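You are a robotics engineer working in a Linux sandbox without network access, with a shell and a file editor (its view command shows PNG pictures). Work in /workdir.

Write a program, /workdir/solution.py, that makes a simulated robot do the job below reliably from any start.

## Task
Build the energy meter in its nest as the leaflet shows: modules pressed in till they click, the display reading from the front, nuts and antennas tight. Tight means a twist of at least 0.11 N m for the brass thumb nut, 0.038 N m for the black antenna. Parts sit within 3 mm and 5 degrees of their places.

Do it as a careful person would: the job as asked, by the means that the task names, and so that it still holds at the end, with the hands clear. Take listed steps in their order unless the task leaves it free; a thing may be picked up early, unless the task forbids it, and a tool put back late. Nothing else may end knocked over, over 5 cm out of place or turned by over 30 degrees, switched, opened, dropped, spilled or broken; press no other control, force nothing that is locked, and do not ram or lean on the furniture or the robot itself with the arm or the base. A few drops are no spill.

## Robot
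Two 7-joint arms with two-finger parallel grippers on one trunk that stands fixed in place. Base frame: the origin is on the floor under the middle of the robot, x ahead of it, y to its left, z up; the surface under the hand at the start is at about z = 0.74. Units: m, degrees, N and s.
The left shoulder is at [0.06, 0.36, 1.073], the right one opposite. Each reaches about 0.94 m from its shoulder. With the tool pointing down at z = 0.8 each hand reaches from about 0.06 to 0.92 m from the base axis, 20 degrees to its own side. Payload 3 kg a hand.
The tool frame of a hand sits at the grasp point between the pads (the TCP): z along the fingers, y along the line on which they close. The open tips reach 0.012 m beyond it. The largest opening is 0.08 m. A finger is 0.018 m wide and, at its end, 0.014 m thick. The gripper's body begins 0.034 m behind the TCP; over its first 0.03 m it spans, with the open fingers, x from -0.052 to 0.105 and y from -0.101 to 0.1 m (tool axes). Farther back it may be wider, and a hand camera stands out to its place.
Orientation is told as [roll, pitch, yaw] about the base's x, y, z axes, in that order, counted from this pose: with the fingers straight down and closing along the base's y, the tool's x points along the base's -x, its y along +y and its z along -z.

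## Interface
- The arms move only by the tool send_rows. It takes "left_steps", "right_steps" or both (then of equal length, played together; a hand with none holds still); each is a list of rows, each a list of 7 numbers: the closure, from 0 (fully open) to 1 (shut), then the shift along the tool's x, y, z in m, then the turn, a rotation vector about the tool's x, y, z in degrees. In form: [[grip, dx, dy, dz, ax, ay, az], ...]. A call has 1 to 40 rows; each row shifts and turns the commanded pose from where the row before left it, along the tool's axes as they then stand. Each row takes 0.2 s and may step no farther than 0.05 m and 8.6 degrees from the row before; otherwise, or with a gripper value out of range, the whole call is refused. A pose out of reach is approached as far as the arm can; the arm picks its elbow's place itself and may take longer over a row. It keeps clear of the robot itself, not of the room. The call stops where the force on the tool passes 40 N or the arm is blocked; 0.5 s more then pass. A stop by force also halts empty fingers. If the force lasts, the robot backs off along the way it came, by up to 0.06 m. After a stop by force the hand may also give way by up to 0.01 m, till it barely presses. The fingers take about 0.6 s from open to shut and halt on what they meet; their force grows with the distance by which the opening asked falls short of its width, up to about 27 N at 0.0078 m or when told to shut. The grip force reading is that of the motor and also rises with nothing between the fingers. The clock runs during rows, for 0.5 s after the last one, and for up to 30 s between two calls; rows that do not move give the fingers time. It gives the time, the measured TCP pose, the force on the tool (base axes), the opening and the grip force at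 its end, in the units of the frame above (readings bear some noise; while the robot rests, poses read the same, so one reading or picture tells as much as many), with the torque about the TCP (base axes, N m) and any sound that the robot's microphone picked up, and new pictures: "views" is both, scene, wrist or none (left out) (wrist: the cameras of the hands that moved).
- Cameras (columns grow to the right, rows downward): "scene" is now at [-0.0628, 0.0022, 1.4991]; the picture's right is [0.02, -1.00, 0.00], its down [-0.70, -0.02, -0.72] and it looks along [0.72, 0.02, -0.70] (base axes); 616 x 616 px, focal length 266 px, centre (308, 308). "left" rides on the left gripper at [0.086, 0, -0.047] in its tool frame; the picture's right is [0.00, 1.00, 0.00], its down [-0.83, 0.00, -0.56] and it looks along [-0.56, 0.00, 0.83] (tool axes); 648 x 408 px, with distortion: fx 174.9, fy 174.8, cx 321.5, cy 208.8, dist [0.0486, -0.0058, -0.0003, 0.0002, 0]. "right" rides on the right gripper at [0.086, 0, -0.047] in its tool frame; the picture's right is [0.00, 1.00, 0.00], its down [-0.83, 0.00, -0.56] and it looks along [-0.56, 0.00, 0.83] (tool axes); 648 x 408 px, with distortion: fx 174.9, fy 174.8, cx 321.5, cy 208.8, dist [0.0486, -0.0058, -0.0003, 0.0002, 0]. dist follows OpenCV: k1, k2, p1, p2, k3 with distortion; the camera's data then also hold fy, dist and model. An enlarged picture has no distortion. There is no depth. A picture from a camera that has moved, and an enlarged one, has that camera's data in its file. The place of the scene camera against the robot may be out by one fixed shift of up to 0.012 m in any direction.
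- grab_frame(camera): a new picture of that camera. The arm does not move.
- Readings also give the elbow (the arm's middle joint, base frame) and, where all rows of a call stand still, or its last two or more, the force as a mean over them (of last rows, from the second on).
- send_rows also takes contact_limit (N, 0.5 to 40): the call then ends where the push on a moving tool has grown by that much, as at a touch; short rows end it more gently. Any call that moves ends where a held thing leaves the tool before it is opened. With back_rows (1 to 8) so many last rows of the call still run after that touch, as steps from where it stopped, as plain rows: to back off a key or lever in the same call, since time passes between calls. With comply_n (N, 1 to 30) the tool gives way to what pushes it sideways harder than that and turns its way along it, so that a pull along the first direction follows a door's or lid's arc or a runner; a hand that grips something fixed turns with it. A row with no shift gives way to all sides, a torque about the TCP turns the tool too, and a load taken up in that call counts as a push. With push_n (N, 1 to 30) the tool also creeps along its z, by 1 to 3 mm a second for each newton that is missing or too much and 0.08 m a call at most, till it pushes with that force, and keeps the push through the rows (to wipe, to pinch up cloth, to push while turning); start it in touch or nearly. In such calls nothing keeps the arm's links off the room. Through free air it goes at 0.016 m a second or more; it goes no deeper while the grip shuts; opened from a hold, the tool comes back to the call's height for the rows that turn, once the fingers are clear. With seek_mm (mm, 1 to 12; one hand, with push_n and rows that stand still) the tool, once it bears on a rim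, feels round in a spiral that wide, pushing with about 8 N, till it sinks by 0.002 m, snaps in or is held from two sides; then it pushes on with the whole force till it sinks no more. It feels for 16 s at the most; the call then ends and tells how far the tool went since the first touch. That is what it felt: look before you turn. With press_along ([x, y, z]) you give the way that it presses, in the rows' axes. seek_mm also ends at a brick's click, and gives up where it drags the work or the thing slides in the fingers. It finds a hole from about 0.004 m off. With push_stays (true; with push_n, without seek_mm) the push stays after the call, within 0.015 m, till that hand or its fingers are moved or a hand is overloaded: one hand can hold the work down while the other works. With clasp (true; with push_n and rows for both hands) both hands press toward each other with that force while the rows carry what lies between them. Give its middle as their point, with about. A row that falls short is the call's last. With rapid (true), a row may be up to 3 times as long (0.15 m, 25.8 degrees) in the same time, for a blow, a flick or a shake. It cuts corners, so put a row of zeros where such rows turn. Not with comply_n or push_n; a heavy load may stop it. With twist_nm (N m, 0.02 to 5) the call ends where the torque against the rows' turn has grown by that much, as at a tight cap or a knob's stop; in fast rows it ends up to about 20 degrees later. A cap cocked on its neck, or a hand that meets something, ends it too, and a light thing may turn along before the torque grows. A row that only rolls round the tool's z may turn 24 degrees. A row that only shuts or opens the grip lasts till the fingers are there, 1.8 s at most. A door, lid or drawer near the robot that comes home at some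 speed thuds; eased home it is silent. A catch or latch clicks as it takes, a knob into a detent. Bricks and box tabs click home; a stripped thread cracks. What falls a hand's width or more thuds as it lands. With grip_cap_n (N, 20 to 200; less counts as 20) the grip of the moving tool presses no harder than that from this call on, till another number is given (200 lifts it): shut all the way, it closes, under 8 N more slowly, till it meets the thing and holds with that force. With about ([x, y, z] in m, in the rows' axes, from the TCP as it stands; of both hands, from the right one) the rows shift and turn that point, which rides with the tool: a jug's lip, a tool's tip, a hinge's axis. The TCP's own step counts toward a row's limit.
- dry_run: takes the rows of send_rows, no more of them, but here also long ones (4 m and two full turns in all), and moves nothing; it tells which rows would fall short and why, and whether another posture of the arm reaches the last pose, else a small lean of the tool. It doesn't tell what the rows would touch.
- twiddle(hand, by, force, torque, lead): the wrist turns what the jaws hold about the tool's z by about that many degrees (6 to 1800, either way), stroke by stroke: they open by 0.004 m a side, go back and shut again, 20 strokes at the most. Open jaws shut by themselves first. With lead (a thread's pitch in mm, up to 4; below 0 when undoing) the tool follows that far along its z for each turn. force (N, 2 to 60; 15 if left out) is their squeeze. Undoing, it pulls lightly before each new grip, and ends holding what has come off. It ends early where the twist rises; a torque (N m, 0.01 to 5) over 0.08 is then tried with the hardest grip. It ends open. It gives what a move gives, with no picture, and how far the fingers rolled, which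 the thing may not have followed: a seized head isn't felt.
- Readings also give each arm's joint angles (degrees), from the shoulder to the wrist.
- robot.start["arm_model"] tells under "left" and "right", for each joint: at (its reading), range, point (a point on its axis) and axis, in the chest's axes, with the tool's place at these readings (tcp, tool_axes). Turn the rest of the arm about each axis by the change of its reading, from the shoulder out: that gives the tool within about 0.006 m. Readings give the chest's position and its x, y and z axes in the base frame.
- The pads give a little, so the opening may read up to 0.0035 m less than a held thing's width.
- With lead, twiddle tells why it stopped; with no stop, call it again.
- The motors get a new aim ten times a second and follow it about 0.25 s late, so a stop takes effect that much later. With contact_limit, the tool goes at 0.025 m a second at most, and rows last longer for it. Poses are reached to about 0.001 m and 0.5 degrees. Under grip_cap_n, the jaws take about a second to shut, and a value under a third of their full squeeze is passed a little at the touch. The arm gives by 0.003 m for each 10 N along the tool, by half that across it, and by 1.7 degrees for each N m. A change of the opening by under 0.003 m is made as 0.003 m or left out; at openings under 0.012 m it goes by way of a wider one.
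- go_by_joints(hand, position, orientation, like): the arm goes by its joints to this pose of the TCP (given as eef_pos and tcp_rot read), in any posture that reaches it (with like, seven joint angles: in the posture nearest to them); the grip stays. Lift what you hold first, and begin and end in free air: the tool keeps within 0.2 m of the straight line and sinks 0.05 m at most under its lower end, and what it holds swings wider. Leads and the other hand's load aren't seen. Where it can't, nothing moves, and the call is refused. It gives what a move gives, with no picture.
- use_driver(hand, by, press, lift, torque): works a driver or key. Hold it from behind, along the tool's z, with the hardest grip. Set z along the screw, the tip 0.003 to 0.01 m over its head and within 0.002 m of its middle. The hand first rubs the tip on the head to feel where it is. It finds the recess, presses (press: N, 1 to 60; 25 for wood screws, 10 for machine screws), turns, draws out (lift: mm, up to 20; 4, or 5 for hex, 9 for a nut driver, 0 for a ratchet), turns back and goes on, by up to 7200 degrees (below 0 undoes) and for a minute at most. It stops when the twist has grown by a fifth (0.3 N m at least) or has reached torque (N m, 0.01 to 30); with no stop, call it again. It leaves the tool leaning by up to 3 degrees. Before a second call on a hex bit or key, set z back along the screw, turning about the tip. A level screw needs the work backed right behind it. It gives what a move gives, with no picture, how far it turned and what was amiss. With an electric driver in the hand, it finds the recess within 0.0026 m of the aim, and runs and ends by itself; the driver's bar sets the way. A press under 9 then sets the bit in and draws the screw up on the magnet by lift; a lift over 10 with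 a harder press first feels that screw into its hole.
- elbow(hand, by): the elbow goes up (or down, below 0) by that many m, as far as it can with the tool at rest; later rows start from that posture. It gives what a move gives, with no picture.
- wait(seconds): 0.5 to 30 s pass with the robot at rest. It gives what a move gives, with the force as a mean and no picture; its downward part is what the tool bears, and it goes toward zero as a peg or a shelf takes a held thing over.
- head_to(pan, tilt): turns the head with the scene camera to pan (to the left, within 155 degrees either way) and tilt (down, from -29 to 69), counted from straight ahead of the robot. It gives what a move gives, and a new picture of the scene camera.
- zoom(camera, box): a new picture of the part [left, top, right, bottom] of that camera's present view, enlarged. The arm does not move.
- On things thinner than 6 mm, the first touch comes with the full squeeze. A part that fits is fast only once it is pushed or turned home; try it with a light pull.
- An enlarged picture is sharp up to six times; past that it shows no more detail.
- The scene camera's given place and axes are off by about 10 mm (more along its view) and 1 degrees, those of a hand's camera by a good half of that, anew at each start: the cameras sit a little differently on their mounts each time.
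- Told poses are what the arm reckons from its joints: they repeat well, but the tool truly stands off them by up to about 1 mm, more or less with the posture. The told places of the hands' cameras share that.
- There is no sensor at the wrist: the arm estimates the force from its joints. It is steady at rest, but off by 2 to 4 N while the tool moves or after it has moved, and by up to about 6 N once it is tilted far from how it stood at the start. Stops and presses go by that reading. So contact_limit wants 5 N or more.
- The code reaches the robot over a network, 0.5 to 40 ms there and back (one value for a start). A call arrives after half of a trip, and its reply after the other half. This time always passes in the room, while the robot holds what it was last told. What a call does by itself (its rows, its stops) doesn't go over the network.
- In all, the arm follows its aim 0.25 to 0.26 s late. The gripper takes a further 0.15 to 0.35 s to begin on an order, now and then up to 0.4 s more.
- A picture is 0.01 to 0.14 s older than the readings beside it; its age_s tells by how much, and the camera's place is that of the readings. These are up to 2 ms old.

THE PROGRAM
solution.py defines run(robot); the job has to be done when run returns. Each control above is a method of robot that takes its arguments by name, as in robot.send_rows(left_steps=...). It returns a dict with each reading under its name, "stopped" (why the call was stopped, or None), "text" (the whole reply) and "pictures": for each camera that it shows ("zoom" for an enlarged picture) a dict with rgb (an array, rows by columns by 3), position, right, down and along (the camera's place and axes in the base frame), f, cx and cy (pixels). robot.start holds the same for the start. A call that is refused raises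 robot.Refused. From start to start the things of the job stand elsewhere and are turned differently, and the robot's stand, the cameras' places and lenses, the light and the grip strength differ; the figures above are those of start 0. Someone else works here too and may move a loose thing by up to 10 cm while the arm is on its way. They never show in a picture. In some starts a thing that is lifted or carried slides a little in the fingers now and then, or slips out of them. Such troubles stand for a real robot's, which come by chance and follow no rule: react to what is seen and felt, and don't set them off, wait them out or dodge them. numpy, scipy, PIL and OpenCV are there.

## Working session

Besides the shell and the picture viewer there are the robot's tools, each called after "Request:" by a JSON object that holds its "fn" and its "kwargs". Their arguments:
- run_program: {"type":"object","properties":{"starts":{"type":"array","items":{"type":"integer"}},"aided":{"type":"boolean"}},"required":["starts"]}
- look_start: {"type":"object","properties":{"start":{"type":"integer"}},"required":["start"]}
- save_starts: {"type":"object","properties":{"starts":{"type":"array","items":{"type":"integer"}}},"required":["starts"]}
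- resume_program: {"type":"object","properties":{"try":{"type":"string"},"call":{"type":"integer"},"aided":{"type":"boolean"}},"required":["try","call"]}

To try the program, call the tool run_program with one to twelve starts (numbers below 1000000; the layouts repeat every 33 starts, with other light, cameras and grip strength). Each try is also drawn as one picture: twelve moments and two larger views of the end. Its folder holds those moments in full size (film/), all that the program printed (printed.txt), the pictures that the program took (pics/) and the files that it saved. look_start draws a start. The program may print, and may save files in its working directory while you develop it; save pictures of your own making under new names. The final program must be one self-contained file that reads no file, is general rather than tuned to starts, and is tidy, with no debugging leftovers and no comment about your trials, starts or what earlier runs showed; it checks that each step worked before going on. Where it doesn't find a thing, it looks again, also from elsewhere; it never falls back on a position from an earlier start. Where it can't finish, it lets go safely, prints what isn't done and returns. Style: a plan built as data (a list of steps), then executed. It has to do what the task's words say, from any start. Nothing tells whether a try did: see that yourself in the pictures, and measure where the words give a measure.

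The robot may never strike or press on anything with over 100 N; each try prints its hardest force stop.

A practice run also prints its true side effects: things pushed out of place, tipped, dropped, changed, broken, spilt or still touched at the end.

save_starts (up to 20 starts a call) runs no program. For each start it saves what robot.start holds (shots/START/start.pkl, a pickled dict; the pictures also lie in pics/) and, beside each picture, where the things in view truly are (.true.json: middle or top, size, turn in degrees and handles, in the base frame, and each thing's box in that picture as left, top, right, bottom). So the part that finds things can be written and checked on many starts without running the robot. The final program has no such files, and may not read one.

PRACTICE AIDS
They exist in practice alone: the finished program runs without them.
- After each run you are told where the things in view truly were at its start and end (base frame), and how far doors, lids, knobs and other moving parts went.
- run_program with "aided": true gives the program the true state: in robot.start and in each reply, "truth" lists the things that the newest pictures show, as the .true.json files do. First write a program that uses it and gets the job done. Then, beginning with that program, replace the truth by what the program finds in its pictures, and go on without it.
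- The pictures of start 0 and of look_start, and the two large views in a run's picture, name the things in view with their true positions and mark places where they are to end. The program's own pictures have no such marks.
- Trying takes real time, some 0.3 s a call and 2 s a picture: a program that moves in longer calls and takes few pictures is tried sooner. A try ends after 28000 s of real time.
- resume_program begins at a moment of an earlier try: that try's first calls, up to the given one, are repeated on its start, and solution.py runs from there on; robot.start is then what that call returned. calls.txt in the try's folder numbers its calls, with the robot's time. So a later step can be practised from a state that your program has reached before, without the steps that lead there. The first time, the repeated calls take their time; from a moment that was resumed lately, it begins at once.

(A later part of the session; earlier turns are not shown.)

```bash
cd /workdir/dev; cat src/70_workplace.py
```

```text
# ---------------------------------------------------------------- keeping track of the workplace

SEEN = 0.24  # the least match at which a picture is taken to show a part
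CLEAR = 0.52  # the least match at which one picture is enough to tell how a small part lies
STOCK = {POWER: 1, LOGIC: 1, COVER: 1, TRANSFORMER: 3, NUT: 4, ANTENNA: 2, SUPPLY: 1, DISPLAY: 1, RADIO: 1, SPACER: 4}


class Part:
    """A part's pose and its latest close pictures; belief holds, for each of its guises, the evidence that it lies so."""

    def __init__(self, kind, pose):
        self.kind, self.frame = kind, pose
        self.belief = np.zeros(len(kind.guises))
        self.views, self.setbacks = [], 0

    @property
    def pose(self):
        return self.frame @ self.kind.guises[self.belief.argmax()]

    @pose.setter
    def pose(self, pose):
        self.frame = pose @ inv(self.kind.guises[self.belief.argmax()])

    @property
    def solid(self):
        return self.pose @ self.kind.solid

    @property
    def sure(self):
        return len(self.belief) == 1 or np.diff(np.sort(self.belief))[-1] > 0.3

    @property
    def look(self):
        """The kind with all the edges that the part is known to show."""
        return MARKED.get(self.kind, self.kind) if self.sure else self.kind

    def found_at(self, pose):
        """Take a new pose; what is known of the mark is kept if the part has not moved."""
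        nearest = min((pose @ guise @ alike for guise in self.kind.guises for alike in self.kind.alike),
                      key=lambda variant: apart(variant, self.pose)[1])
        if self.kind.round:
            nearest = nearest @ turn("z", rotvec(inv(nearest) @ self.pose)[2])
        distance, turned = apart(nearest, self.pose)
        if distance < 8 and turned < 20:
            self.pose = nearest
        else:
            self.frame, self.belief = pose, 0 * self.belief
        if self.kind is TRANSFORMER:
            self.belief += [0.25 * (abs((self.frame @ guise)[:3, 2] @ pose[:3, 2]) > 0.7) for guise in self.kind.guises]

    def read_mark(self, *views):
        if self.kind.mark is not None:
            self.belief += [sum(mark_evidence(self.kind, view, self.frame @ guise) for view in views) for guise in self.kind.guises]


class Workplace:
    """Knows where the bench and the parts are, and moves the arms among them."""

    def __init__(self, robot):
        self.arms = [Arm(robot, "left"), Arm(robot, "right")]
        self.sighted = [arm for arm in self.arms if not arm.blind]
        self.head = Camera(robot, "scene")
        self.loose, self.fitted, self.last_seen = [], [], {}
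        self.attempt = self.catches = 0
        self.held = self.move = None
        self.bench, self.leaflet = None, LEAFLET_ON_BENCH

    @property
    def nest(self):
        return self.bench @ NEST_ON_BENCH

    def obstacles(self, *but):
        parts = [part.solid for part in self.loose + self.fitted if part not in (*but, self.held)]
        return np.concatenate([self.bench @ FIXTURES, self.bench @ self.leaflet @ LEAFLET, self.nest @ NEST.solid, *parts])

    def ground(self, but=None):
        solids = [part.solid for part in self.fitted + [part for part in self.loose if part.kind.flat and part is not but]]
        return Ground(self.bench, self.nest @ NEST.solid[:1], *solids)

    def missing(self, kind):
        return STOCK[kind] - sum(part.kind is kind for part in self.loose + self.fitted)

    def lose(self, part, place):
        """Strike a part that is not where it should be off the list, and note where to look for it."""
        self.loose = [other for other in self.loose if other is not part]
        self.last_seen[part.kind] = self.ground().under(place)
        self.held = None

    def way(self, arm, goal):
        """A clear way to the goal for an arm's tool that stands up to a dry run; the other arm makes room first."""
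        for other in self.arms:
            if other is not arm and not other.parked and goal is not arm.park:
                self.travel(other, other.park)
        load = [inv(self.move.grasp) @ self.held.kind.solid] if self.held and arm is self.move.arm else []
        lowest = self.bench[2, 3] + 110 if apart(arm.aim, goal)[0] > 120 and not load else 0
        for attempt in range(2):
            if attempt:
                arm.unwind()
            for way in routes(arm, goal, np.concatenate([HAND, fingers(arm.gap), *load]), self.obstacles(), lowest):
                if arm.manages(way):
                    return way
        arm.shunned.append(goal)
        raise Trouble(f"the {arm.name} arm has no way to its goal")

    def travel(self, arm, goal):
        distance, turned = apart(arm.aim, goal)
        if distance > 4 or turned > 2:
            arm.go(*self.way(arm, goal), step=30 if self.held else 45)
            arm.straighten()
        elif distance > 0.05 or turned > 0.05:
            arm.go(goal)

    def park(self):
        for arm in self.arms:
            self.travel(arm, arm.park)

    def picture(self, arm, points, but=None):
        """A picture of the points from an arm's camera, with all that may hide them."""
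        view = arm.look(points)
        view.screen = np.concatenate([view.screen, self.obstacles(but)[2:]])
        return view

    def visit(self, arms, point, distance, yaw, slant, but=None, earlier=()):
        """Bring a camera to where it sees the point, and from another side than the earlier views; the arm that carries it."""
        arm, pose = viewpoint(arms, point, distance, yaw, slant, self.obstacles(but), earlier)
        self.travel(arm, pose)
        arm.settle()
        return arm

    def take_bearings(self):
        """Calibrate the cameras, and find the mat, the nest and the leaflet."""
        for arm in self.arms:
            arm.retire()
        for arm in self.sighted:
            arm.go(tool_pose((520, arm.side * 200, 1000), 0, 30))
            arm.calibrate()
            arm.retire()
        seen = self.find_mat()
        self.bench = shift(*seen[:2, 3], TABLE_HEIGHT) @ turn("z", heading(seen))
        self.bench = self.find_nest(self.sighted[0], 60, 330, -90, 20, 0.02)[1] @ inv(NEST_ON_BENCH)
        mean = np.mean([self.true_up(arm) for arm in self.sighted], axis=0)
        self.bench = shift(*mean[:3, 3]) @ turn("z", heading(mean))
        told = camera_pose(self.head.lens)
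        self.head.error = inv(told) @ self.bench @ inv(seen) @ told

    def find_mat(self):
        """The pose of the bench as the head's camera sees it."""
        _, whole = self.head.zoom(np.zeros(2), self.head.size)
        hsv = cv2.cvtColor(whole.rgb * np.float32(0.6 / np.median(whole.rgb, axis=(0, 1))), cv2.COLOR_RGB2HSV)
        labels, _ = ndimage.label(colour((195, 235), (0.3, 0.75))(hsv))
        rows, columns = np.nonzero(labels == np.bincount(labels.ravel())[1:].argmax() + 1)
        centre, sides, yaw = cv2.minAreaRect(np.float32(whole.at_height(np.c_[columns, rows], TABLE_HEIGHT + 8)[:, :2]))
        bench = shift(*centre, TABLE_HEIGHT) @ turn("z", wrap(yaw + 90 * (sides[0] > sides[1]), 180)) @ shift(-MAT[0, 3], 0, 0)
        _, view = self.head.zoom(*self.head.frame(camera_pose(self.head.lens), corners(bench @ box(190, 400, 0))))
        slid = [shift(*depth * unit(bench[:3, 3] - view.eye)) @ bench for depth in range(-90, 91, 15)]
        fit = best(fit_pose([view], seen_edges(bench_edges), start, [30, 30, 15, 1, 1, 2], (12, 8, 5, 3, 2, 2))
                   for pose in slid for start in likeliest(view, bench_edges, pose, 40, 5, np.arange(-3, 4))[:3])
        if fit.share < 0.5:
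            raise Trouble("the mat is not to be seen")
        self.head.balance(view, apply(fit.pose, ON_MAT), MAT_COLOUR)
        return fit.pose

    def find_nest(self, arm, reach, distance, yaw, slant, tilt):
        """The poses of an arm's tool and of the nest, which lies within reach mm and tilt degrees of where it is taken to be."""
        self.visit([arm], self.nest[:3, 3], distance, yaw * arm.side, slant)
        view = arm.look(corners(self.nest @ box(105 + reach, 45 + reach, (0, 60))))
        fit = best(fit_pose([view], seen_edges(nest_edges), start, [5, 5, 3, 0.02, 0.02, 2], (5, 3, 2, 1.2, 0.8, 0.8))
                   for start in likeliest(view, nest_edges, self.nest, reach, 2, (-2, 0, 2))[:6])
        if fit.share < 0.68:
            raise Trouble("the nest is not to be seen")
        arm.camera.balance(view, apply(fit.pose @ inv(NEST_ON_BENCH), ON_MAT), MAT_COLOUR)
        return view.tool, fit_pose([view], seen_edges(nest_edges), fit.pose, [3, 3, 3, tilt, tilt, 2], (1.2, 0.8, 0.6, 0.5)).pose

    def true_up(self, arm):
        """Turn a camera's mounting about the fingers till it shows the nest level and in one place from all sides; the bench's pose."""
        sights = [self.find_nest(arm, 12, 240, yaw, slant, 2) for yaw, slant in ((-90, 5), (-90, 45), (0, 45))]

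        def nest(x):
            return shift(*x[3:6]) @ self.nest @ turn("z", x[6])

        def misfit(x):
            seen = [tool @ spin(x[:3]) @ inv(tool) @ pose for tool, pose in sights]
            return np.r_[x[:3] / 0.4, *(np.r_[(pose - nest(x))[:3, 3] / 0.4, rotvec(pose @ inv(nest(x))) / 0.2] for pose in seen)]

        x = least_squares(misfit, np.zeros(7), loss="soft_l1").x
        arm.camera.error = inv(arm.mount()) @ spin(x[:3]) @ arm.mount() @ arm.camera.error
        return nest(x) @ inv(NEST_ON_BENCH)

    def overview(self):
        """A sharp picture of the whole table from the head's camera."""
        self.park()
        told = camera_pose(self.head.lens)
        tiles = [self.bench @ shift(x, y, 0) @ box(185, 165, 0) for x, y, _ in spots((-210, 140), (-290, 0, 290), 0)]
        return mosaic([self.head.zoom(*self.head.frame(told, corners(tile)))[1] for tile in tiles])

    def find_leaflet(self, view):
        fit = best(fit_pose([view], seen_edges(leaflet_edges), start, [5, 5, 0.1, 0.02, 0.02, 1], (5, 3, 2, 2))
                   for start in likeliest(view, leaflet_edges, self.bench @ LEAFLET_ON_BENCH, 80, 4, np.arange(-7, 8))[:12])
        if fit.share < 0.45:
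            raise Trouble("the leaflet is not to be seen")
        return fit.pose

    def survey(self):
        """Find the leaflet and all loose parts."""
        view, ground = self.overview(), Ground(self.bench)
        self.leaflet = inv(self.bench) @ self.find_leaflet(view)
        self.loose, places = [], blobs(view, ground)
        for kind, count in STOCK.items():
            self.loose += [Part(kind, fit.pose) for fit in detect(kind, view, ground, places, self.obstacles()[2:])[:count]]

    def lookouts(self, place):
        """Pictures in which to search: round a place if one is given, then of all the table, from the head and from the hands."""
        def from_above(point, yaw, slant):
            arm = self.visit(self.handiest(point), point, 330, yaw, slant)
            return arm.look(corners(shift(*point) @ box(140, 140, 0)))

        if place is not None:
            yield from_above(place, 0, 15)
        yield self.overview()
        if place is not None:
            yield from_above(place, 150, 30)
        for point in apply(self.bench, spots((0, 220, -250), (-270, 0, 270), 0)):
            yield from_above(point, 0, 10)

    def search(self, kind):
        """Look for a missing part till one stands up to a close look; at first, none counts that would lie within another thing."""
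        tried = [part.pose[:3, 3] for part in self.loose + self.fitted if part.kind is kind]
        taken = [shift(*place) @ box(8, 8, 8) for place in tried]
        if not kind.flat and self.attempt < 6:
            taken += [*raised(self.bench @ FIXTURES[:2], 2), *(some for part in self.loose + self.fitted for some in part.solid)]
        for view in self.lookouts(self.last_seen.pop(kind, None)):
            ground = self.ground()
            fits = [fit for fit in detect(kind, view, ground, blobs(view, ground), self.obstacles()[2:]) if fit.share > SEEN
                    and all(np.linalg.norm(np.cross(unit(fit.pose[:3, 3] - view.eye), place - view.eye)) > 8 for place in tried)]
            for fit in fits[:3]:
                part = Part(kind, fit.pose)
                if self.recognize(part) and not within(np.reshape(taken, (-1, 4, 4)), part.pose[:3, 3]):
                    self.loose.append(part)
                    return
                tried.append(fit.pose[:3, 3])

    def handiest(self, place):
        """The arms whose cameras work, first the one that gets to a place with more ease."""
        return sorted(self.sighted, key=lambda arm: arm.strain(tool_pose(place)[None])[0] - 0.001 * arm.side * place[1] + 0.4 * arm.parked)

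    def regard(self, part, place, slant):
        """Take one more close picture of the place where a loose part is thought to be."""
        arm = self.visit(self.handiest(place), place, 130 + part.kind.radius, 70 * self.attempt, slant, part, part.views)
        part.views.append(self.picture(arm, corners(shift(*place) @ box(*3 * [0.8 * part.kind.radius + 14])), part))

    def recognize(self, part):
        """Find a loose part's pose from close by, in doubt from two sides; whether it is there."""
        kind, ground, least = part.kind, self.ground(part), SEEN
        self.regard(part, part.pose[:3, 3], 45 if kind is ANTENNA else 28)
        fit = locate(kind, part.views[0], ground, part.pose[:3, 3], 14)
        if not kind.flat and (0.05 < fit.share < CLEAR or not ground.plain(fit.pose[:3, 3])):
            self.regard(part, fit.pose[:3, 3], 35)
            fit, least = triangulate(kind, part.views, fit.pose), 1.15 * SEEN
        if fit.share < least:
            return False
        part.found_at(fit.pose)
        part.read_mark(*part.views)
        part.pose = ground.settled(kind, part.pose)
        return True

    def inspect(self, part):
        """Find a loose part's pose, and the side with its mark."""
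        if not part.views and not self.recognize(part):
            self.lose(part, part.pose[:3, 3])
            raise Trouble(f"the {part.kind.name} is not where it was seen")
        for i in np.argsort(-part.belief, kind="stable"):
            top, place = (part.frame @ part.kind.guises[i])[:3, 2], part.pose[:3, 3]
            if not part.sure and abs(top[2]) < 0.7:
                yaw = np.degrees(np.arctan2(-top[1], -top[0]))
                self.look_again(self.visit(self.handiest(place), place, 130 + part.kind.radius, yaw, 52, part), part)

    def close_up(self, arm, part):
        return self.picture(arm, corners(part.pose @ box(*(np.abs(part.kind.hull).max(0) + 7))), part)

    def look_again(self, arm, part):
        """Improve what is known of a loose part by a picture from where the arm rests."""
        part.views = [*part.views[:2], view := self.close_up(arm, part)]
        fit = refine(part.look, view, part.pose)
        if doubt := SEEN / 3 < fit.share < CLEAR and not part.kind.flat:
            fit = triangulate(part.kind, part.views, part.pose)
        if fit.share < SEEN:
            self.lose(part, part.pose[:3, 3])
            raise Trouble(f"the {part.kind.name} has been moved")
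        if doubt:
            part.found_at(fit.pose)
        else:
            part.pose = fit.pose
        part.read_mark(*part.views[0 if doubt else -1:])
        part.pose = self.ground(part).settled(part.kind, part.pose)
```

```bash
cd /workdir/dev; cat src/45_bench.py; cat src/15_solids.py; cat d_exp2.py; cat t_sv.py; cat all.sh build.sh
```

```text
# ---------------------------------------------------------------- the bench
# The bench's frame lies on the table under the middle of the nest, with x toward the leaflet and y to the left.

TABLE_HEIGHT = 740.0
MAT = box((-123, 135), 349, (0, 8))
MAT_COLOUR = np.array([0.27, 0.415, 0.58])
ON_MAT = spots(np.arange(-110, 121, 10), np.arange(-330, 331, 10), 8)
NEST_ON_BENCH = shift(0, 0, 17) @ turn("z", -90)
FIXTURES = np.array([
    box(600, 900, (-50, 0)), MAT,
    *(shift(-34, -160 - 48 * k, 8) @ box(2, 2, (0, 9)) for k in range(4)),  # pegs for the spacers
    *(shift(-85, -155 - 52 * k, 8) @ box(2, 2, (0, 6)) for k in range(4)),  # pegs for the nuts
    *(shift(x, y, 8) @ box(20, 4, (0, 9)) for x, y, _ in spots((5, 90), (190, 270), 0)),  # rails for the boards
    box((-147, 350), (-700, -389), (0, 81)), box((-110, 330), (-700, -420), (0, 145)),  # bin, and what is heaped in it
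    box((-150, 320), (390, 700), (0, 70)), box((-900, 600), (690, 800), (0, 1200)),  # tray and wall
])
LEAFLET_ON_BENCH = shift(176, 0, 0)
LEAFLET = np.array([turn("y", 27) @ box((0, 90), 209, (0, 305)), box((3, 195), 209, (0, 5))])
TABLE_EDGE = -395
OPEN_TABLE = np.array([box((TABLE_EDGE, 340), 389, 999), box((TABLE_EDGE, -148), 520, 999)])


def within(solid, point):
    return bool((np.abs(np.linalg.inv(solid) @ np.r_[point, 1])[..., :3].max(-1) <= 1).any())


def bench_edges(eye):
    nest = placed(NEST_ON_BENCH, nest_edges(apply(inv(NEST_ON_BENCH), eye)))
    return np.vstack([oblong((6, 0, 8), 129, 349, 40, 0.04), nest])


def leaflet_edges(_):
    """The sides and the foot of the leaflet, and the lines between its lowest panels."""
    uprights = [line((0, y, 6), (0, y, height), count) for y, height, count in ((208, 150, 24), (-208, 150, 24), (99, 99, 8), (-51, 99, 8))]
    return placed(turn("y", 27), np.vstack([*uprights, *(line((0, -208, z), (0, 208, z), count) for z, count in ((6, 24), (99, 12)))]))


class Ground:
    """What a loose part may lie on: the table, the mat, and the level solids on them."""

    def __init__(self, bench, *solids):
        boxes = np.concatenate([bench @ FIXTURES[:2], *solids])
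        self.bench, self.into = bench, np.linalg.inv(boxes)[:, :2]
        self.tops = boxes[:, 2, 3] + np.abs(boxes[:, 2, 2])

    def heights(self, points):
        over = np.abs(self.into @ np.c_[points, np.ones(len(points))].T).max(1) <= 1
        return np.where(over, self.tops[:, None], self.tops[0]).max(0)

    def under(self, point):
        return np.r_[point[:2], self.heights(point[None])]

    def settled(self, kind, pose):
        """The pose of a small part, made level if it nearly is, and then set on the ground if it nearly lies there."""
        up = max(np.vstack([axes := squared(kind, pose)[:3, :3].T, -axes]), key=lambda axis: axis[2])
        if kind.flat or angle(up, UP) > 4.5:
            return pose
        pose = nudged(pose, np.r_[0, 0, 0, unit(np.cross(up, UP)) * angle(up, UP)])
        sunk = self.under(pose[:3, 3])[2] - apply(squared(kind, pose), kind.hull)[:, 2].min()
        return raised(pose, sunk) if -2 < sunk < 3.5 else pose

    def surfaced(self, kind, pose, eye):
        """The pose of a part, drawn toward the eye till it is no longer sunk into the ground."""
        hull, toward = apply(pose, kind.hull), eye - pose[:3, 3]
        return shift(*toward / toward[2] * max((self.heights(hull) - hull[:, 2]).max(), 0)) @ pose

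    def plain(self, point):
        """Whether there is nothing but the table, or nothing but the mat, round a point."""
        heights = self.heights(point + 12 * spots((-1, 0, 1), (-1, 0, 1), 0))
        return np.ptp(heights) == 0 and heights[0] <= self.tops[1]

    def places(self, view, pixels):
        """Where small things lie that the picture shows at these pixels."""
        out = view.at_height(pixels, self.tops[0] + 8)
        for level in np.unique(self.tops):
            points = view.at_height(pixels, level + 8)
            out = np.where(self.heights(points)[:, None] >= level, points, out)
        return out


# ---------------------------------------------------------------- solids
# A box is a 4 x 4 matrix that maps the cube from -1 to 1 onto it; a solid is an array of boxes.

FAR = 30.0


def box(x, y, z):
    """A box from its three ranges; a single number stands for as much to either side."""
    low, high = np.array([r if np.ndim(r) else (-r, r) for r in (x, y, z)], float).T
    return shift(*(low + high) / 2) @ np.diag([*(high - low) / 2, 1])


def corners(solid):
    cube = np.array(list(itertools.product((-1, 1), (-1, 1), (-1, 1), (1,))))
    return (np.reshape(solid, (-1, 4, 4)) @ cube.T).transpose(0, 2, 1).reshape(-1, 4)[:, :3]


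def clearance(solids, obstacles):
    """For each of the solids, how far it stays from the obstacles at least; zero or less where they meet."""
    if len(solids) > 1000:
        return np.concatenate([clearance(some, obstacles) for some in np.array_split(solids, 2)])
    reach, extent = np.abs(solids[..., :3, :3]).sum(-1), np.abs(obstacles[:, :3, :3]).sum(-1)
    low, high = (solids[..., :3, 3] - reach).min((0, 1), initial=np.inf), (solids[..., :3, 3] + reach).max((0, 1), initial=-np.inf)
    near = np.all((obstacles[:, :3, 3] + extent > low - FAR) & (obstacles[:, :3, 3] - extent < high + FAR), axis=1)
    obstacles, extent = obstacles[near], extent[near]
    loose = (np.abs(solids[:, :, None, :3, 3] - obstacles[:, :3, 3]) - reach[:, :, None] - extent).max(-1)
    i, j, k = np.nonzero(loose < FAR)
    a, b = solids[i, j, :3], obstacles[k, :3]
    u, v = unit(a[..., :3].transpose(0, 2, 1)), unit(b[..., :3].transpose(0, 2, 1))
    axes = np.concatenate([u, v, unit(np.cross(u[:, :, None], v[:, None]).reshape(-1, 9, 3))], 1)
    gaps = np.abs(axes @ (a - b)[..., 3:])[..., 0] - np.abs(axes @ a[..., :3]).sum(-1) - np.abs(axes @ b[..., :3]).sum(-1)
    out = np.full(len(solids), FAR)
    np.minimum.at(out, i, gaps.max(1, initial=-FAR))
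    return out


def free_room(places, obstacles):
    """How much room there is round each of some places on the table, up to five times FAR."""
    return sum(np.maximum(clearance(np.array([[shift(*place) @ box(half, half, (2, 40))] for place in places]), obstacles), 0)
               for half in FAR * np.arange(5) + 0.1)


def hidden(points, eye, solid):
    """Which of the points the solid hides from the eye."""
    into = np.linalg.inv(solid)[:, :3]
    start = (into @ np.r_[eye, 1])[:, :, None]
    way = into[..., :3] @ (points - eye).T + 1e-9
    a, b = (-1 - start) / way, (1 - start) / way
    enter, leave = np.minimum(a, b).max(1), np.maximum(a, b).min(1)
    return ((enter < leave) & (enter < 1 - 1 / np.linalg.norm(points - eye, axis=1)) & (leave > 0)).any(0)


_DROPS={0:{3:0,4:0,5:0,8:0,9:4,12:6,13:0},2:{3:6,10:0,14:0,15:6,16:0,17:4},4:{6:3,11:0,12:0,15:0,18:0,20:0}}
_align=Job.align; _todo={}
def _dalign(job,step,base):
    home=_align(job,step,base); i=[k for k,s in enumerate(PLAN) if s is step][0]
    if i in _todo:
        arm=job.move.arm; off=_todo.pop(i)
        arm.go(shift(off,0,3 if step.kind is POWER or step.kind is LOGIC else 12)@arm.aim); L('  FORCED DROP',step,off)
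        arm.grip(min(arm.gap+20,80),rows=4); arm.rise(12); arm.grip(0,rows=4)
        job.check_grip()
    return home
Job.align=_dalign
def run(robot):
    job=Job(Rec(robot)); _todo.update(_DROPS.get(which(robot),{}))
    try: L('RESULT',steps(job,0,@J@)); job.withdraw()
    except _Out: pass
import time
from ov import *
from st import state
cv2.setNumThreads(1)
for run in sys.argv[1:]:
    job=state(run,1); old=state(run,2); r=[r for r in fits(run) if r['tag']=='detect'][0]; v=views(run,r)[0]
    job.overview=lambda:v
    t=time.time(); job.survey(); bad=[]
    for p in job.loose:
        d=min(np.linalg.norm((q.pose-p.pose)[:3,3]) for q in old.loose if q.kind is p.kind)
        if d>2.5 or (p.kind.round and p.pose[2,2]<.9): bad.append((p.kind.name,round(d,1),desc(p.pose)))
    print(run,len(job.loose),'%.0fs'%(time.time()-t),bad,flush=True)
#!/bin/bash
# all.sh J MIN [driver]: whole tries up to step J that end MIN minutes from now
cd /workdir/dev; sed "s/@J@/$1/" ${3:-d_all.py} > /tmp/drv.py; MIN=$2 ./build.sh /tmp/drv.py; timeout 40 python3 smoke.py 2>&1 | grep -v '^!!\| !! \|smoke' | tail -5; date
#!/bin/bash
# usage: build.sh [driver.py]  -> /workdir/solution.py and dev/lib.py
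cd /workdir/dev; cat src/*.py > lib.py
if [ -n "$1" ]; then cat lib.py rec.py "$1" | sed "s/@END@/$(( $(date +%s) + 60*${MIN:-80} ))/" > ../solution.py; else cp lib.py ../solution.py; fi
python3 -m py_compile ../solution.py && rm -rf ../__pycache__
```

```bash
cd /workdir/dev; cat src/30_arm.py; cat src/60_planning.py
```

```text
# ---------------------------------------------------------------- the robot

FULL_GAP = 80.0
TIP, PAD_TOP, PAD_HALF = 12.0, -5.4, 8.7
CAMERA_AXES = np.array([[0, -0.8267, -0.5626], [1, 0, 0], [0, -0.5626, 0.8267]])
CAMERA_AT = np.array([86.0, 0.0, -47.0])

# The hand without its fingers: body, rear box, camera, camera bracket, wrist.
HAND = np.array([box(21, 102, (-56, -33.5)), box(31, 104, (-105, -56)), box((-53, -28), 20, (-110, -45.5)),
                 shift(89, 0, -68) @ turn("y", -32) @ box(12.7, 14, 12.7), box((20, 95), 15, (-105, -72)),
                 box(52, 52, (-260, -100))])

# The finger on the tool's +y side, with y counted from its pad: its solid, and the edges that the hand's camera sees.
FINGER = np.array([box(PAD_HALF, (0, 14.4), (PAD_TOP, TIP)), shift(0, 16, -13) @ turn("x", 30) @ box(10.3, 3.8, 8.5),
                   box(10.5, (16, 26), (-35, -20))])
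FINGER_EDGES = np.array([
    [(-8.59, 8.2, -5.52), (-8.54, 0.3, -5.33)], [(-8.5, 8.1, -5.7), (8.5, 8.09, -5.67)],
    [(8.67, 9.5, -5.2), (8.69, 9.55, 9.0)], [(7.19, 9.9, 11.29), (7.08, 1.0, 11.16)],
    [(8.7, 14.49, -5.3), (8.44, 14.48, 8.4)], [(8.72, 15.69, -5.4), (10.08, 24.04, -20.05)],
    [(-9.12, 8.04, -5.64), (-10.33, 16.45, -20.21)],
])


def fingers(gap):
    return np.concatenate([turn("z", a) @ shift(0, gap / 2, 0) @ FINGER for a in (0, 180)])


def finger_edges(gap):
    return np.vstack([line(*(ends + [0, gap / 2, 0]) * [1, side, 1], 14) for ends in FINGER_EDGES for side in (1, -1)])


def camera_pose(picture):
    """The camera's pose as the robot tells it."""
    pose = shift(*np.asarray(picture["position"]) * 1000)
    u, _, vt = np.linalg.svd(np.array([picture[k] for k in ("right", "down", "along")], float).T)
    pose[:3, :3] = u @ vt
    return pose


class Camera:
    """A camera that takes enlarged pictures, with its mounting error and its colour cast taken out."""

    def __init__(self, robot, name):
        self.robot, self.name = robot, name
        self.lens = robot.start["pictures"][name]
        self.size = np.array(self.lens["rgb"].shape[1::-1])
        self.error = np.eye(4)
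        self.gain = np.full(3, 1 / 255, np.float32)

    def frame(self, told, points):
        """The corners of the part of the whole picture that shows the points, from that told pose."""
        q = apply(inv(told @ self.error), points)
        flat = q[:, :2] / np.maximum(q[:, 2:], 5.0)
        k1, k2 = self.lens.get("dist", (0, 0))[:2]
        r2 = np.minimum((flat ** 2).sum(1, keepdims=True), 5.0)
        pixels = flat * (1 + k1 * r2 + k2 * r2 ** 2) * self.lens["f"] + [self.lens["cx"], self.lens["cy"]]
        return pixels.min(0), pixels.max(0)

    def zoom(self, low, high):
        """The told pose of the camera, and a picture of that part of its view."""
        least = self.size / 13
        half, middle = np.maximum((high - low) / 2, least), np.clip((low + high) / 2, least, self.size - least)
        part = np.r_[np.maximum(middle - half, 0), np.minimum(middle + half, self.size)]
        picture = self.robot.zoom(camera=self.name, box=np.round(part, 1).tolist())["pictures"]["zoom"]
        told = camera_pose(picture)
        centre = np.array([picture["cx"], picture["cy"]]) - 0.5
        return told, View(picture["rgb"].astype(np.float32) * self.gain, told @ self.error, picture["f"], centre)

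    def balance(self, view, points, true_colour):
        """Set the colours right by points that mostly show a known colour."""
        self.gain = self.gain * np.float32(true_colour / np.median(sample(view.rgb, view.pixels(points[view.shows(points)])), axis=0))


class Arm:
    """One arm: its motions, its gripper and its camera. It counts as blind if that camera's picture is washed out."""

    def __init__(self, robot, name):
        self.robot, self.name = robot, name
        self.side = 1 if name == "left" else -1
        chest = np.array(robot.start["chest position"]) * 1000
        self.shoulder = chest + np.array(robot.start["arm_model"][name]["point"][0]) * 1000
        self.park = tool_pose((400, self.side * 455, 1000))
        self.camera = Camera(robot, name)
        self.blind = bool(np.median(self.camera.lens["rgb"].max(-1)) > 250)
        self.offsets, self.shunned = [], []
        self.opening, self.clicked = FULL_GAP, False
        self.read(robot.start)
        self.aim = self.pose.copy()

    def read(self, reply):
        self.reply = reply
        self.pose = shift(*np.array(reply[self.name + "_eef_pos"]) * 1000)
        self.pose[:3, :3] = Rotation.from_euler("xyz", reply[self.name + "_tcp_rot"], degrees=True).as_matrix() @ DOWN[:3, :3]
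        self.gap = reply[self.name + "_finger_gap"] * 1000
        self.force = np.array(reply[self.name + "_contact_force"])
        self.clicked |= "snap" in str(reply.get("heard"))
        return reply

    @property
    def parked(self):
        return apart(self.aim, self.park)[0] < 20

    def posture(self, poses):
        """For each pose of the tool, with the elbow up: the span from shoulder to wrist, and the wrist's twist, bend and roll."""
        def dot(a, b):
            return (a * b).sum(-1, keepdims=True)

        z = poses[:, :3, 2]
        flange = poses[:, :3, 3] - 207 * z - self.shoulder
        forearm = unit(unit(flange * [1, 1, 0]) - 0.45 * UP)
        for _ in range(5):
            out = unit(forearm - z * dot(forearm, z))
            wrist = flange - 88 * out
            span = np.clip(np.sqrt(dot(wrist, wrist)), 100, 719)
            dip = np.arccos((span ** 2 + 392.8 ** 2 - 326.6 ** 2) / (2 * span * 392.8)) + np.radians(12.1)
            across = unit(np.cross(UP, wrist))
            forearm = unit(wrist) * np.cos(dip) + np.cross(across, unit(wrist)) * np.sin(dip)
        twist, bend = np.degrees(np.arccos(np.clip([dot(np.cross(out, z), across), dot(forearm, z)], -1, 1)))
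        roll = self.side * np.degrees(np.arctan2(dot(out, poses[:, :3, 1]), -dot(out, poses[:, :3, 0])))
        return np.hstack([span, twist, bend, wrap(roll - 45)]).T

    def strain(self, poses):
        """How near each pose of the tool is to the limits of the arm, or to poses that it shuns: 0 at ease, 1 at about the limit."""
        span, twist, bend, roll = self.posture(poses)
        crowding = np.linalg.norm(poses[:, :2, 3] - self.park[:2, 3] * [1, -1], axis=1)
        limits = [(400 - crowding) / 150, (span - 670) / 38, (360 - span) / 90, (32 - bend) / 20, (twist - 70) / 45,
                  (np.abs(roll) - 135) / 22, 0 * span]
        for pose in self.shunned:
            off = (poses - pose) ** 2
            limits.append(1.6 * np.exp(-off[:, :2, 3].sum(1) / 900 - off[:, :3, :3].sum((1, 2)) / 0.6))
        return np.max(limits, axis=0)

    def unwound(self, pose):
        """The tool's place, lean and yaw, the yaw counted so that turning between two of them keeps within the wrist's range."""
        out, lean = pose[:3, 3] - self.shoulder, unit(np.cross(pose[:3, 2], UP)) * angle(pose[:3, 2], -UP)
        near = np.degrees(np.arctan2(out[1], out[0])) - self.side * (45 + self.posture(pose[None])[3, 0])
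        return np.r_[pose[:3, 3], lean[:2], near + wrap(heading(spin(-lean) @ pose @ DOWN) - near)]

    def between(self, a, b, step):
        """Poses from a to b that speed up and slow down, step apart at the most."""
        first = self.unwound(a)
        change = self.unwound(b) - first
        change[5] = wrap(change[5]) if abs(wrap(change[5])) < 12 else change[5]
        rows = max(np.linalg.norm(change[:3]) / step, (np.hypot(*change[3:5]) + abs(change[5])) / 8)
        if rows <= 1:
            return [b]
        index = np.arange(int(np.ceil(rows)) + 2)
        speed = np.minimum((np.minimum(index, index[::-1]) + 0.5) / 2, 1.0)
        return [shift(*x[:3]) @ spin((*x[3:5], 0)) @ turn("z", x[5]) @ DOWN for x in first + np.outer(np.cumsum(speed) / speed.sum(), change)]

    def path(self, goals, step):
        return [pose for a, b in zip((self.aim, *goals), goals) for pose in self.between(a, b, step)]

    def rows(self, poses):
        closure = float(np.clip(1 - self.opening / FULL_GAP, 0, 1))
        steps = [inv(a) @ b for a, b in zip((self.aim, *poses), poses)]
        return {self.name + "_steps": [[closure, *np.round(step[:3, 3] / 1000, 6).tolist(), *np.round(rotvec(step), 4).tolist()]
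                                       for step in steps]}

    def manages(self, goals):
        """Whether a dry run gets the tool through the goals."""
        poses = self.path(goals, 45)
        return "fall short" not in self.robot.dry_run(**self.rows(poses[::-(len(poses) // 41 + 1)][::-1]))["text"]

    def play(self, poses, **options):
        """Send the poses as rows; the reply tells why they stopped, if they did."""
        for first in range(0, len(poses), 40):
            self.read(self.robot.send_rows(**self.rows(poses[first:first + 40]), **options))
            self.aim = poses[first:first + 40][-1]
            if self.reply["stopped"]:
                break
        distance, turned = apart(self.aim, self.pose)
        if self.reply["stopped"] or "push_n" in options or distance > 4 or turned > 2:
            self.aim = self.pose.copy()
        return self.reply

    def go(self, *goals, step=45.0):
        """Move through free air by way of the goals."""
        for way in (goals, goals[-1:]):
            if self.play(self.path(way, step))["stopped"]:
                raise Trouble(f"the {self.name} arm was stopped: {self.reply['stopped']}")
            distance, turned = apart(self.pose, goals[-1])
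            if distance < 4 and turned < 2:
                return
            if distance > 20:
                break
        self.shunned.append(goals[-1])
        raise Trouble(f"the {self.name} arm fell short")

    def rise(self, height):
        """Go straight up as far as the arm can, up to that much."""
        self.play(self.path([raised(self.aim, height)], 20))

    def unwind(self):
        """Rise well above the table, and go by the joints into a plain posture."""
        self.rise(max(1050 - self.aim[2, 3], 0))
        self.read(self.robot.go_by_joints(hand=self.name, position=[0.52, 0.2 * self.side, 1.05], orientation=[0, 0, 0],
                                          like=[19, -10, 0, 133, 0, 55, 19]))
        self.aim = self.pose.copy()

    def straighten(self):
        """Bring the elbow back up; over many moves it wanders aside, toward the wall or into the head's view."""
        def joint(number):
            return self.reply[self.name + "_joint angles"][number - 1]

        if abs(joint(3)) > 20:
            self.read(self.robot.elbow(hand=self.name, by=0.3))
        if self.parked and (abs(joint(3)) > 45 or joint(6) < 0):
            self.unwind()
            self.go(self.park)

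    def retire(self):
        """Go to the parking pose from high above the table."""
        self.go(self.park)
        self.straighten()

    def feel(self, goal, limit, step=4.0):
        """Move slowly till the goal is reached or the push grows by limit newtons; whether something was touched."""
        return bool(self.play(self.between(self.aim, goal, step), contact_limit=limit)["stopped"])

    def push(self, force, **options):
        """Push along the tool with that many newtons, then draw back till the push is gone."""
        self.play([self.aim] * (3 if options else 15), push_n=force, **options)
        for _ in range(3):
            if self.force[2] > 5:
                back = 0.5 * self.force[2]
                self.play([raised(self.aim, share * back) for share in (0.3, 0.7, 1, 1)])
                self.settle()
        self.aim = self.pose.copy()

    def twist(self, degrees, torque, lead):
        """Turn what is between the fingers, stroke by stroke; how far they rolled, and whether the torque was reached."""
        reply = self.read(self.robot.twiddle(hand=self.name, by=degrees, force=15, torque=torque, lead=lead))
        self.aim, self.opening = self.pose.copy(), self.gap
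        return reply.get("fingers rolled", 0), "torque" in str(reply["stopped"])

    def settle(self):
        """Rest a moment, and bring the reckoning of the commanded pose closer to the measured one."""
        self.read(self.robot.wait(seconds=0.5))
        miss = np.r_[self.pose[:3, 3] - self.aim[:3, 3], rotvec(self.pose @ inv(self.aim))]
        self.aim = nudged(self.aim, 0.4 * miss)

    def grip(self, opening, rows=1, **options):
        self.opening = opening
        return self.play([self.aim] * rows, **options)

    def mount(self):
        """The pose of the camera in the tool's frame, as the robot tells it."""
        pose = shift(*(np.mean(self.offsets, axis=0) if self.offsets else CAMERA_AT))
        pose[:3, :3] = CAMERA_AXES
        return pose

    def look(self, points):
        """An enlarged picture of the points, from where the arm rests."""
        told, view = self.camera.zoom(*self.camera.frame(self.pose @ self.mount(), points))
        self.offsets.append(apply(inv(self.pose), told[:3, 3]))
        view.tool = told @ inv(self.mount())
        view.screen = view.tool @ fingers(self.gap)
        return view

    def calibrate(self):
        """Find how the camera sits on its mount, from the edges of the fingers at two openings."""
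        views, edges = [], []
        for opening in (FULL_GAP, 24.0):
            self.grip(opening, rows=5)
            self.settle()
            view = self.look(corners(self.pose @ box(20, opening / 2 + 26, (-25, 19))))
            views.append(View(view.rgb, np.eye(4), view.f, view.centre))
            edges.append(finger_edges((opening + self.gap) / 2))
        edges = {id(view): placed(inv(self.mount()), some) for view, some in zip(views, edges)}
        shifts = [shift(*by) for by in spots(*2 * [np.arange(-16.5, 17, 1.5)], np.arange(-36, 37, 1.5))]
        support = sum(edge_support(view, edges[id(view)][::3], shifts) for view in views)
        fit = fit_pose(views, lambda view, _: edges[id(view)], np.eye(4), [10, 10, 10, 1, 1, 1], (2, 1.5, 1, 0.6, 0.4, 0.3),
                       start=shifts[support.argmax()])
        if fit.share < 0.55:
            raise Trouble(f"the {self.name} camera does not see the fingers")
        self.camera.error = inv(fit.pose)


# ---------------------------------------------------------------- planning grasps and moves

ROOM = 3.2  # between an open finger and the part that it is about to take
UTMOST = 1.25  # the strain beyond which a pose is not even tried


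@dataclass
class Grasps:
    """Ways to hold a kind of part: the tool's poses in its frame, their widths and costs, and which suit fitting it."""
    poses: np.ndarray
    widths: np.ndarray
    costs: np.ndarray
    straight: np.ndarray


def turning_anchors(half, tool):
    """Where a leaning tool may take a block of these half sizes and stay off the floor, before and after a quarter turn."""
    ups = np.sign(-tool[:3, 2]) * [1, 0, 1]
    finger, hand = (-(corners(tool @ solid) * ups).min(0) for solid in (FINGER, HAND))
    return [ups * np.maximum(np.maximum(finger + 0.9 + room, hand + 2 + 2 * room) - half, 0) for room in (0.5, 0.95, 2)]


@cache
def grasps_for(kind):
    rows = [(top @ shift(0, 0, -bite) @ turn("y", lean) @ DOWN @ half_turn @ shift(0, 0, -TIP), width, 0.1 * rank + abs(lean) / 40, not lean)
            for rank, (top, width, bite) in enumerate(kind.grips) for half_turn in HALF_TURNS
            for lean in (kind.leans if kind.flat and bite > 6 else (0,))]
    for frame in [] if kind.flat else [np.eye(4), turn("x", 90)] + [turn("z", 90)] * (not kind.round):
        half = np.abs(apply(inv(frame), kind.hull)).max(0)
        line_contact = kind.round and frame[2, 2] > 0.5
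        face = spots(np.arange(-1, 1.1) if line_contact else np.arange(0.5 - half[0], half[0]), 0, np.arange(0.5 - half[2], half[2]))
        anchors = spots((-6, -3, 0, 3, 6), 0, np.arange(-3, 4) * max(3.0, half[2] / 3.5))
        for side, lean in itertools.product((0, 90, 180, 270) if half[1] < 25 else (), (0, 12, -12, 24, -24, 35, -35, 37, -37)):
            tool = turn("y", side + lean) @ DOWN @ shift(0, 0, -7)
            for anchor in [*anchors] * (abs(lean) < 36) + turning_anchors(half, tool) * (abs(lean) > 30):
                pose = shift(*anchor) @ tool
                x, _, z = apply(inv(pose), face).T
                hold = np.sum((np.abs(x) < PAD_HALF - 0.5) & (z > PAD_TOP) & (z < TIP - 1)) / (33 if line_contact else 140)
                if hold > 0.36 and z.min() > -28 and anchor @ pose[:3, 2] < 1:
                    cost = 0.1 + 0.8 * max(1 - hold, 0) + 0.02 * abs(x.mean()) + 0.3 * (kind.round and not line_contact)
                    rows += [(half_turn @ frame @ pose if frame[2, 2] > 0.5 else frame @ half_turn @ pose, 2 * half[1], cost, False)
                             for half_turn in HALF_TURNS]
    return Grasps(*map(np.array, zip(*rows)))


def hand_costs(arms, tools, gaps, obstacles):
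    """What it costs each arm to have its tool at each pose with the fingers that far open; infinite where it can't."""
    costs = np.full((len(arms), len(tools)), np.inf)
    usable = np.flatnonzero((tools[:, 2, 2] < -np.cos(np.radians(57))) & (np.abs(tools[:, 2, 1]) < 0.56))
    strain = np.array([arm.strain(tools[usable]) for arm in arms])
    usable, strain = usable[strain.min(0) < UTMOST], strain[:, strain.min(0) < UTMOST]
    room = np.zeros(len(usable))
    for gap in np.unique(gaps[usable]):
        some = gaps[usable] == gap
        room[some] = clearance(tools[usable[some], None] @ fingers(gap), obstacles) - 0.9
    clear = room > -0.8
    room[clear] = np.minimum(room[clear], (clearance(tools[usable[clear], None] @ HAND, obstacles) - 2) / 2)
    cost = 0.5 * strain ** 2 + 0.5 * np.exp(-np.abs(room) / 1.5) + 0.5 * (1 + tools[usable, 2, 2]) + tools[usable, 2, 1] ** 2
    cost += (2 + 8 * (strain - 1)) * (strain > 1) + (2 - 3 * room) * (room < 0) + 0.6 * np.array([[arm.blind] for arm in arms])
    costs[:, usable] = np.where((strain < UTMOST) & (room > -0.8), cost, np.inf)
    return costs


@dataclass
class Move:
    """A part is taken by an arm whose tool stands at grasp in the part's frame, and brought to the goal.

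    In a rough move it is not known how exactly the part sits in the fingers. A move is begun if the part sits
    on its thread already; lifting it would lift the whole meter.
    """
    arm: Arm
    grasp: np.ndarray
    width: float
    goal: np.ndarray
    last: bool
    cost: float
    rough: bool = False
    begun: bool = False


def plan_move(arms, kind, pose, target, fitting, stages, obstacles):
    """The first move of the cheapest way to bring a part to its target; on the way it may be set down at stages.

    For fitting, the last move must hold the part straight from above, by an arm whose camera works.
    """
    grasps = grasps_for(kind)

    def costs(poses, only=slice(None)):
        tools = np.array(poses)[:, None] @ grasps.poses[only]
        gaps = np.broadcast_to(grasps.widths[only] + 2 * ROOM, tools.shape[:2]).ravel()
        out = np.full((len(poses), len(arms), len(grasps.poses)), np.inf)
        out[..., only] = hand_costs(arms, tools.reshape(-1, 4, 4), gaps, obstacles).reshape(len(arms), len(poses), -1).swapaxes(0, 1)
        return out

    def cheapest(start_costs, goals, goal_costs, last):
        total = start_costs.min(0) + grasps.costs + goal_costs.min(0) + 1
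        a, g = np.unravel_index(total.argmin(), total.shape)
        variant = inv(pose) @ starts[start_costs[:, a, g].argmin()]
        goal = goals[goal_costs[:, a, g].argmin()] @ inv(variant)
        return Move(arms[a], variant @ grasps.poses[g], grasps.widths[g], goal, last, total[a, g], arms[a].blind)

    starts, targets = [squared(kind, pose) @ alike for alike in kind.alike], [target @ alike for alike in kind.alike]
    start_costs, target_costs = costs(starts), costs(targets, grasps.straight if fitting else slice(None))
    start_costs += 0.15 * np.array([arm.parked for arm in arms])[:, None]
    target_costs[:, [fitting and arm.blind for arm in arms]] = np.inf
    moves = [cheapest(start_costs, targets, target_costs, True)]
    for floor in stages if start_costs.min() < np.inf else ():
        if min(move.cost for move in moves) < (2.8 if len(moves) == 1 else 3 + len(moves) / 2):
            break
        faces = LEVEL if kind.flat else [face for face in FACES if not kind.round or abs(face[2, 1]) < 0.5]
        stops = [[resting(kind, turn("z", yaw) @ turn("y", tilt) @ face, floor) for face in faces for yaw in range(0, 360, 30)]
                 for tilt in kind.tilts]
        stop_costs, onward = np.array([costs(poses) + abs(tilt) / 25 for poses, tilt in zip(stops, kind.tilts)]), target_costs.min(0)
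        for _ in range(3):
            rest = (stop_costs[0] + grasps.costs + onward).min(axis=(1, 2))[:, None, None] + 1
            onward = np.minimum(onward, (stop_costs + rest).min((0, 1)))
        moves.append(cheapest(start_costs, np.concatenate(stops), np.concatenate(stop_costs + rest), False))
    return min(moves, key=lambda move: move.cost)


def plan_rough_move(arms, kind, pose, stages, obstacles):
    """A move for a part whose faces no hand gets at: it is taken anyhow, as if it were round, and brought to a stage."""
    hull = kind.hull @ pose[:3, :3].T
    radius, half = np.hypot(*hull.T[:2]).max(), hull[:, 2].max()
    grips = [(shift(z=half) @ turn("x", roll), 2 * radius, bite) for roll in (0, 8, -8, 16, -16) for bite in (8.5, 6.5)]
    proxy = Kind(kind.name, np.array([box(radius, radius, half)]), None, None, LEVEL, SPINS, grips, flat=True, leans=(*kind.leans, 34, -34, 40, -40))
    frame = shift(*pose[:3, 3])
    for floor in [] if kind.flat else stages:
        move = plan_move(arms, proxy, frame, resting(proxy, np.eye(4), floor), False, [], obstacles)
        if move.cost < np.inf:
            return replace(move, grasp=inv(pose) @ frame @ move.grasp, goal=move.goal @ inv(frame) @ pose, last=False, rough=True)
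    return None


def plan_stroke(arm, grasp, solid, floor, strokes, obstacles):
    """The first of the strokes by which the foot of the held antenna can draw a solid along, and the tool's pose at its start."""
    rod, foot = inv(grasp) @ ANTENNA.solid, apply(inv(grasp), (0, 0, -38))
    leans = [tool_pose(floor + 6 * UP, *angles) @ shift(*-foot) for angles in spots(range(-180, 180, 15), range(-50, 51, 10), range(-40, 41, 10))]
    for least, stroke in itertools.product((4, 1.5), strokes):
        tools = np.concatenate([shift(*-behind * unit(stroke)) @ leans for behind in range(14, 42, 3)])
        tools = tools[arm.strain(tools) < 1.05]
        gaps = clearance(tools[:, None] @ rod, solid)
        tools = tools[(gaps > 2) & (gaps < 6)]
        room = np.min([clearance(shift(*share * stroke) @ tools[:, None] @ np.concatenate([HAND, fingers(12), rod]), obstacles[2:])
                       for share in (0, 0.5, 1)], axis=0)
        if room.max(initial=0) > least:
            return stroke, tools[np.argmin(arm.strain(tools) ** 2 + 2 * tools[:, 2, 2] + 9 * np.exp(-room / 4))]
    raise Trouble("the antenna does not get behind the part")


def routes(arm, goal, solid, obstacles, lowest):
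    """Low ways up, across and down to the goal on which the hand with this solid keeps well clear; the easy ones come first."""
    start, hard = arm.aim, []
    inward = unit((arm.shoulder - (start + goal)[:3, 3] / 2) * [1, 1, 0])
    for pull in (0, 50, 110, 180, -70):
        for height in np.arange(max(min(start[2, 3], goal[2, 3]), lowest), 1150, 15):
            way = [raised(pose, max(height - pose[2, 3], 0)) for pose in (start, goal)]
            if pull:
                poses = arm.between(*way, 20)
                way.insert(1, shift(*pull * inward) @ poses[(len(poses) - 1) // 2])
            poses = np.array([way[0], *(pose for a, b in itertools.pairwise(way) for pose in arm.between(a, b, 20))])
            if clearance(poses[:, None] @ solid, obstacles).min() > 14:
                strain = arm.strain(poses)
                way = [b for a, b in itertools.pairwise([start, *way, goal]) if max(apart(a, b)) > 0.1] or [goal]
                if strain.max() < max(0.85, strain[0] + 0.05, strain[-1] + 0.05):
                    yield way
                else:
                    hard.append((strain.max(), way))
                break
    yield from (way for _, way in sorted(hard, key=lambda entry: entry[0]))


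def viewpoint(arms, point, distance, yaw, slant, obstacles, earlier):
    """An arm and a pose from which its camera sees the point: with about that yaw and slant, and unlike the earlier views."""
    options = spots(np.arange(-180, 180, 20), (0, -15, -30, 15), (5, 20, 35))
    tools = np.array([tool_pose((0, 0, 0), yaw + swing, pitch) for swing, pitch, _ in options])
    rays = tools[:, :3, 2] * np.cos(np.radians(options[:, 2:])) - tools[:, :3, 0] * np.sin(np.radians(options[:, 2:]))
    tools[:, :3, 3] = point - distance * rays - tools[:, :3, :3] @ CAMERA_AT
    solid = np.concatenate([HAND, fingers(30), fingers(FULL_GAP)])
    blocked = [hidden(point[None], point - distance * ray, obstacles)[0] for ray in rays]
    cost = np.abs(options[:, 0]) / 60 + np.abs(options[:, 1]) / 60 + np.abs(np.degrees(np.arccos(-rays[:, 2])) - slant) / 20
    cost += sum(np.maximum(50 - angle(rays, point - view.eye), 0) / 10 for view in earlier)
    cost = np.where(clearance(tools[:, None] @ solid, obstacles) > 15, cost + 3 * np.array(blocked), np.inf)
    strain = np.array([arm.strain(tools) for arm in arms])
    cost = np.where(strain < 0.9, cost + strain + 2 * np.arange(len(arms))[:, None], np.inf)
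    a, i = np.unravel_index(cost.argmin(), cost.shape)
    if cost[a, i] < np.inf:
        return arms[a], tools[i]
    if distance > 350:
        raise Trouble("no hand's camera gets a view of the place")
    return viewpoint(arms, point, 1.25 * distance, yaw, slant, obstacles, earlier)
```

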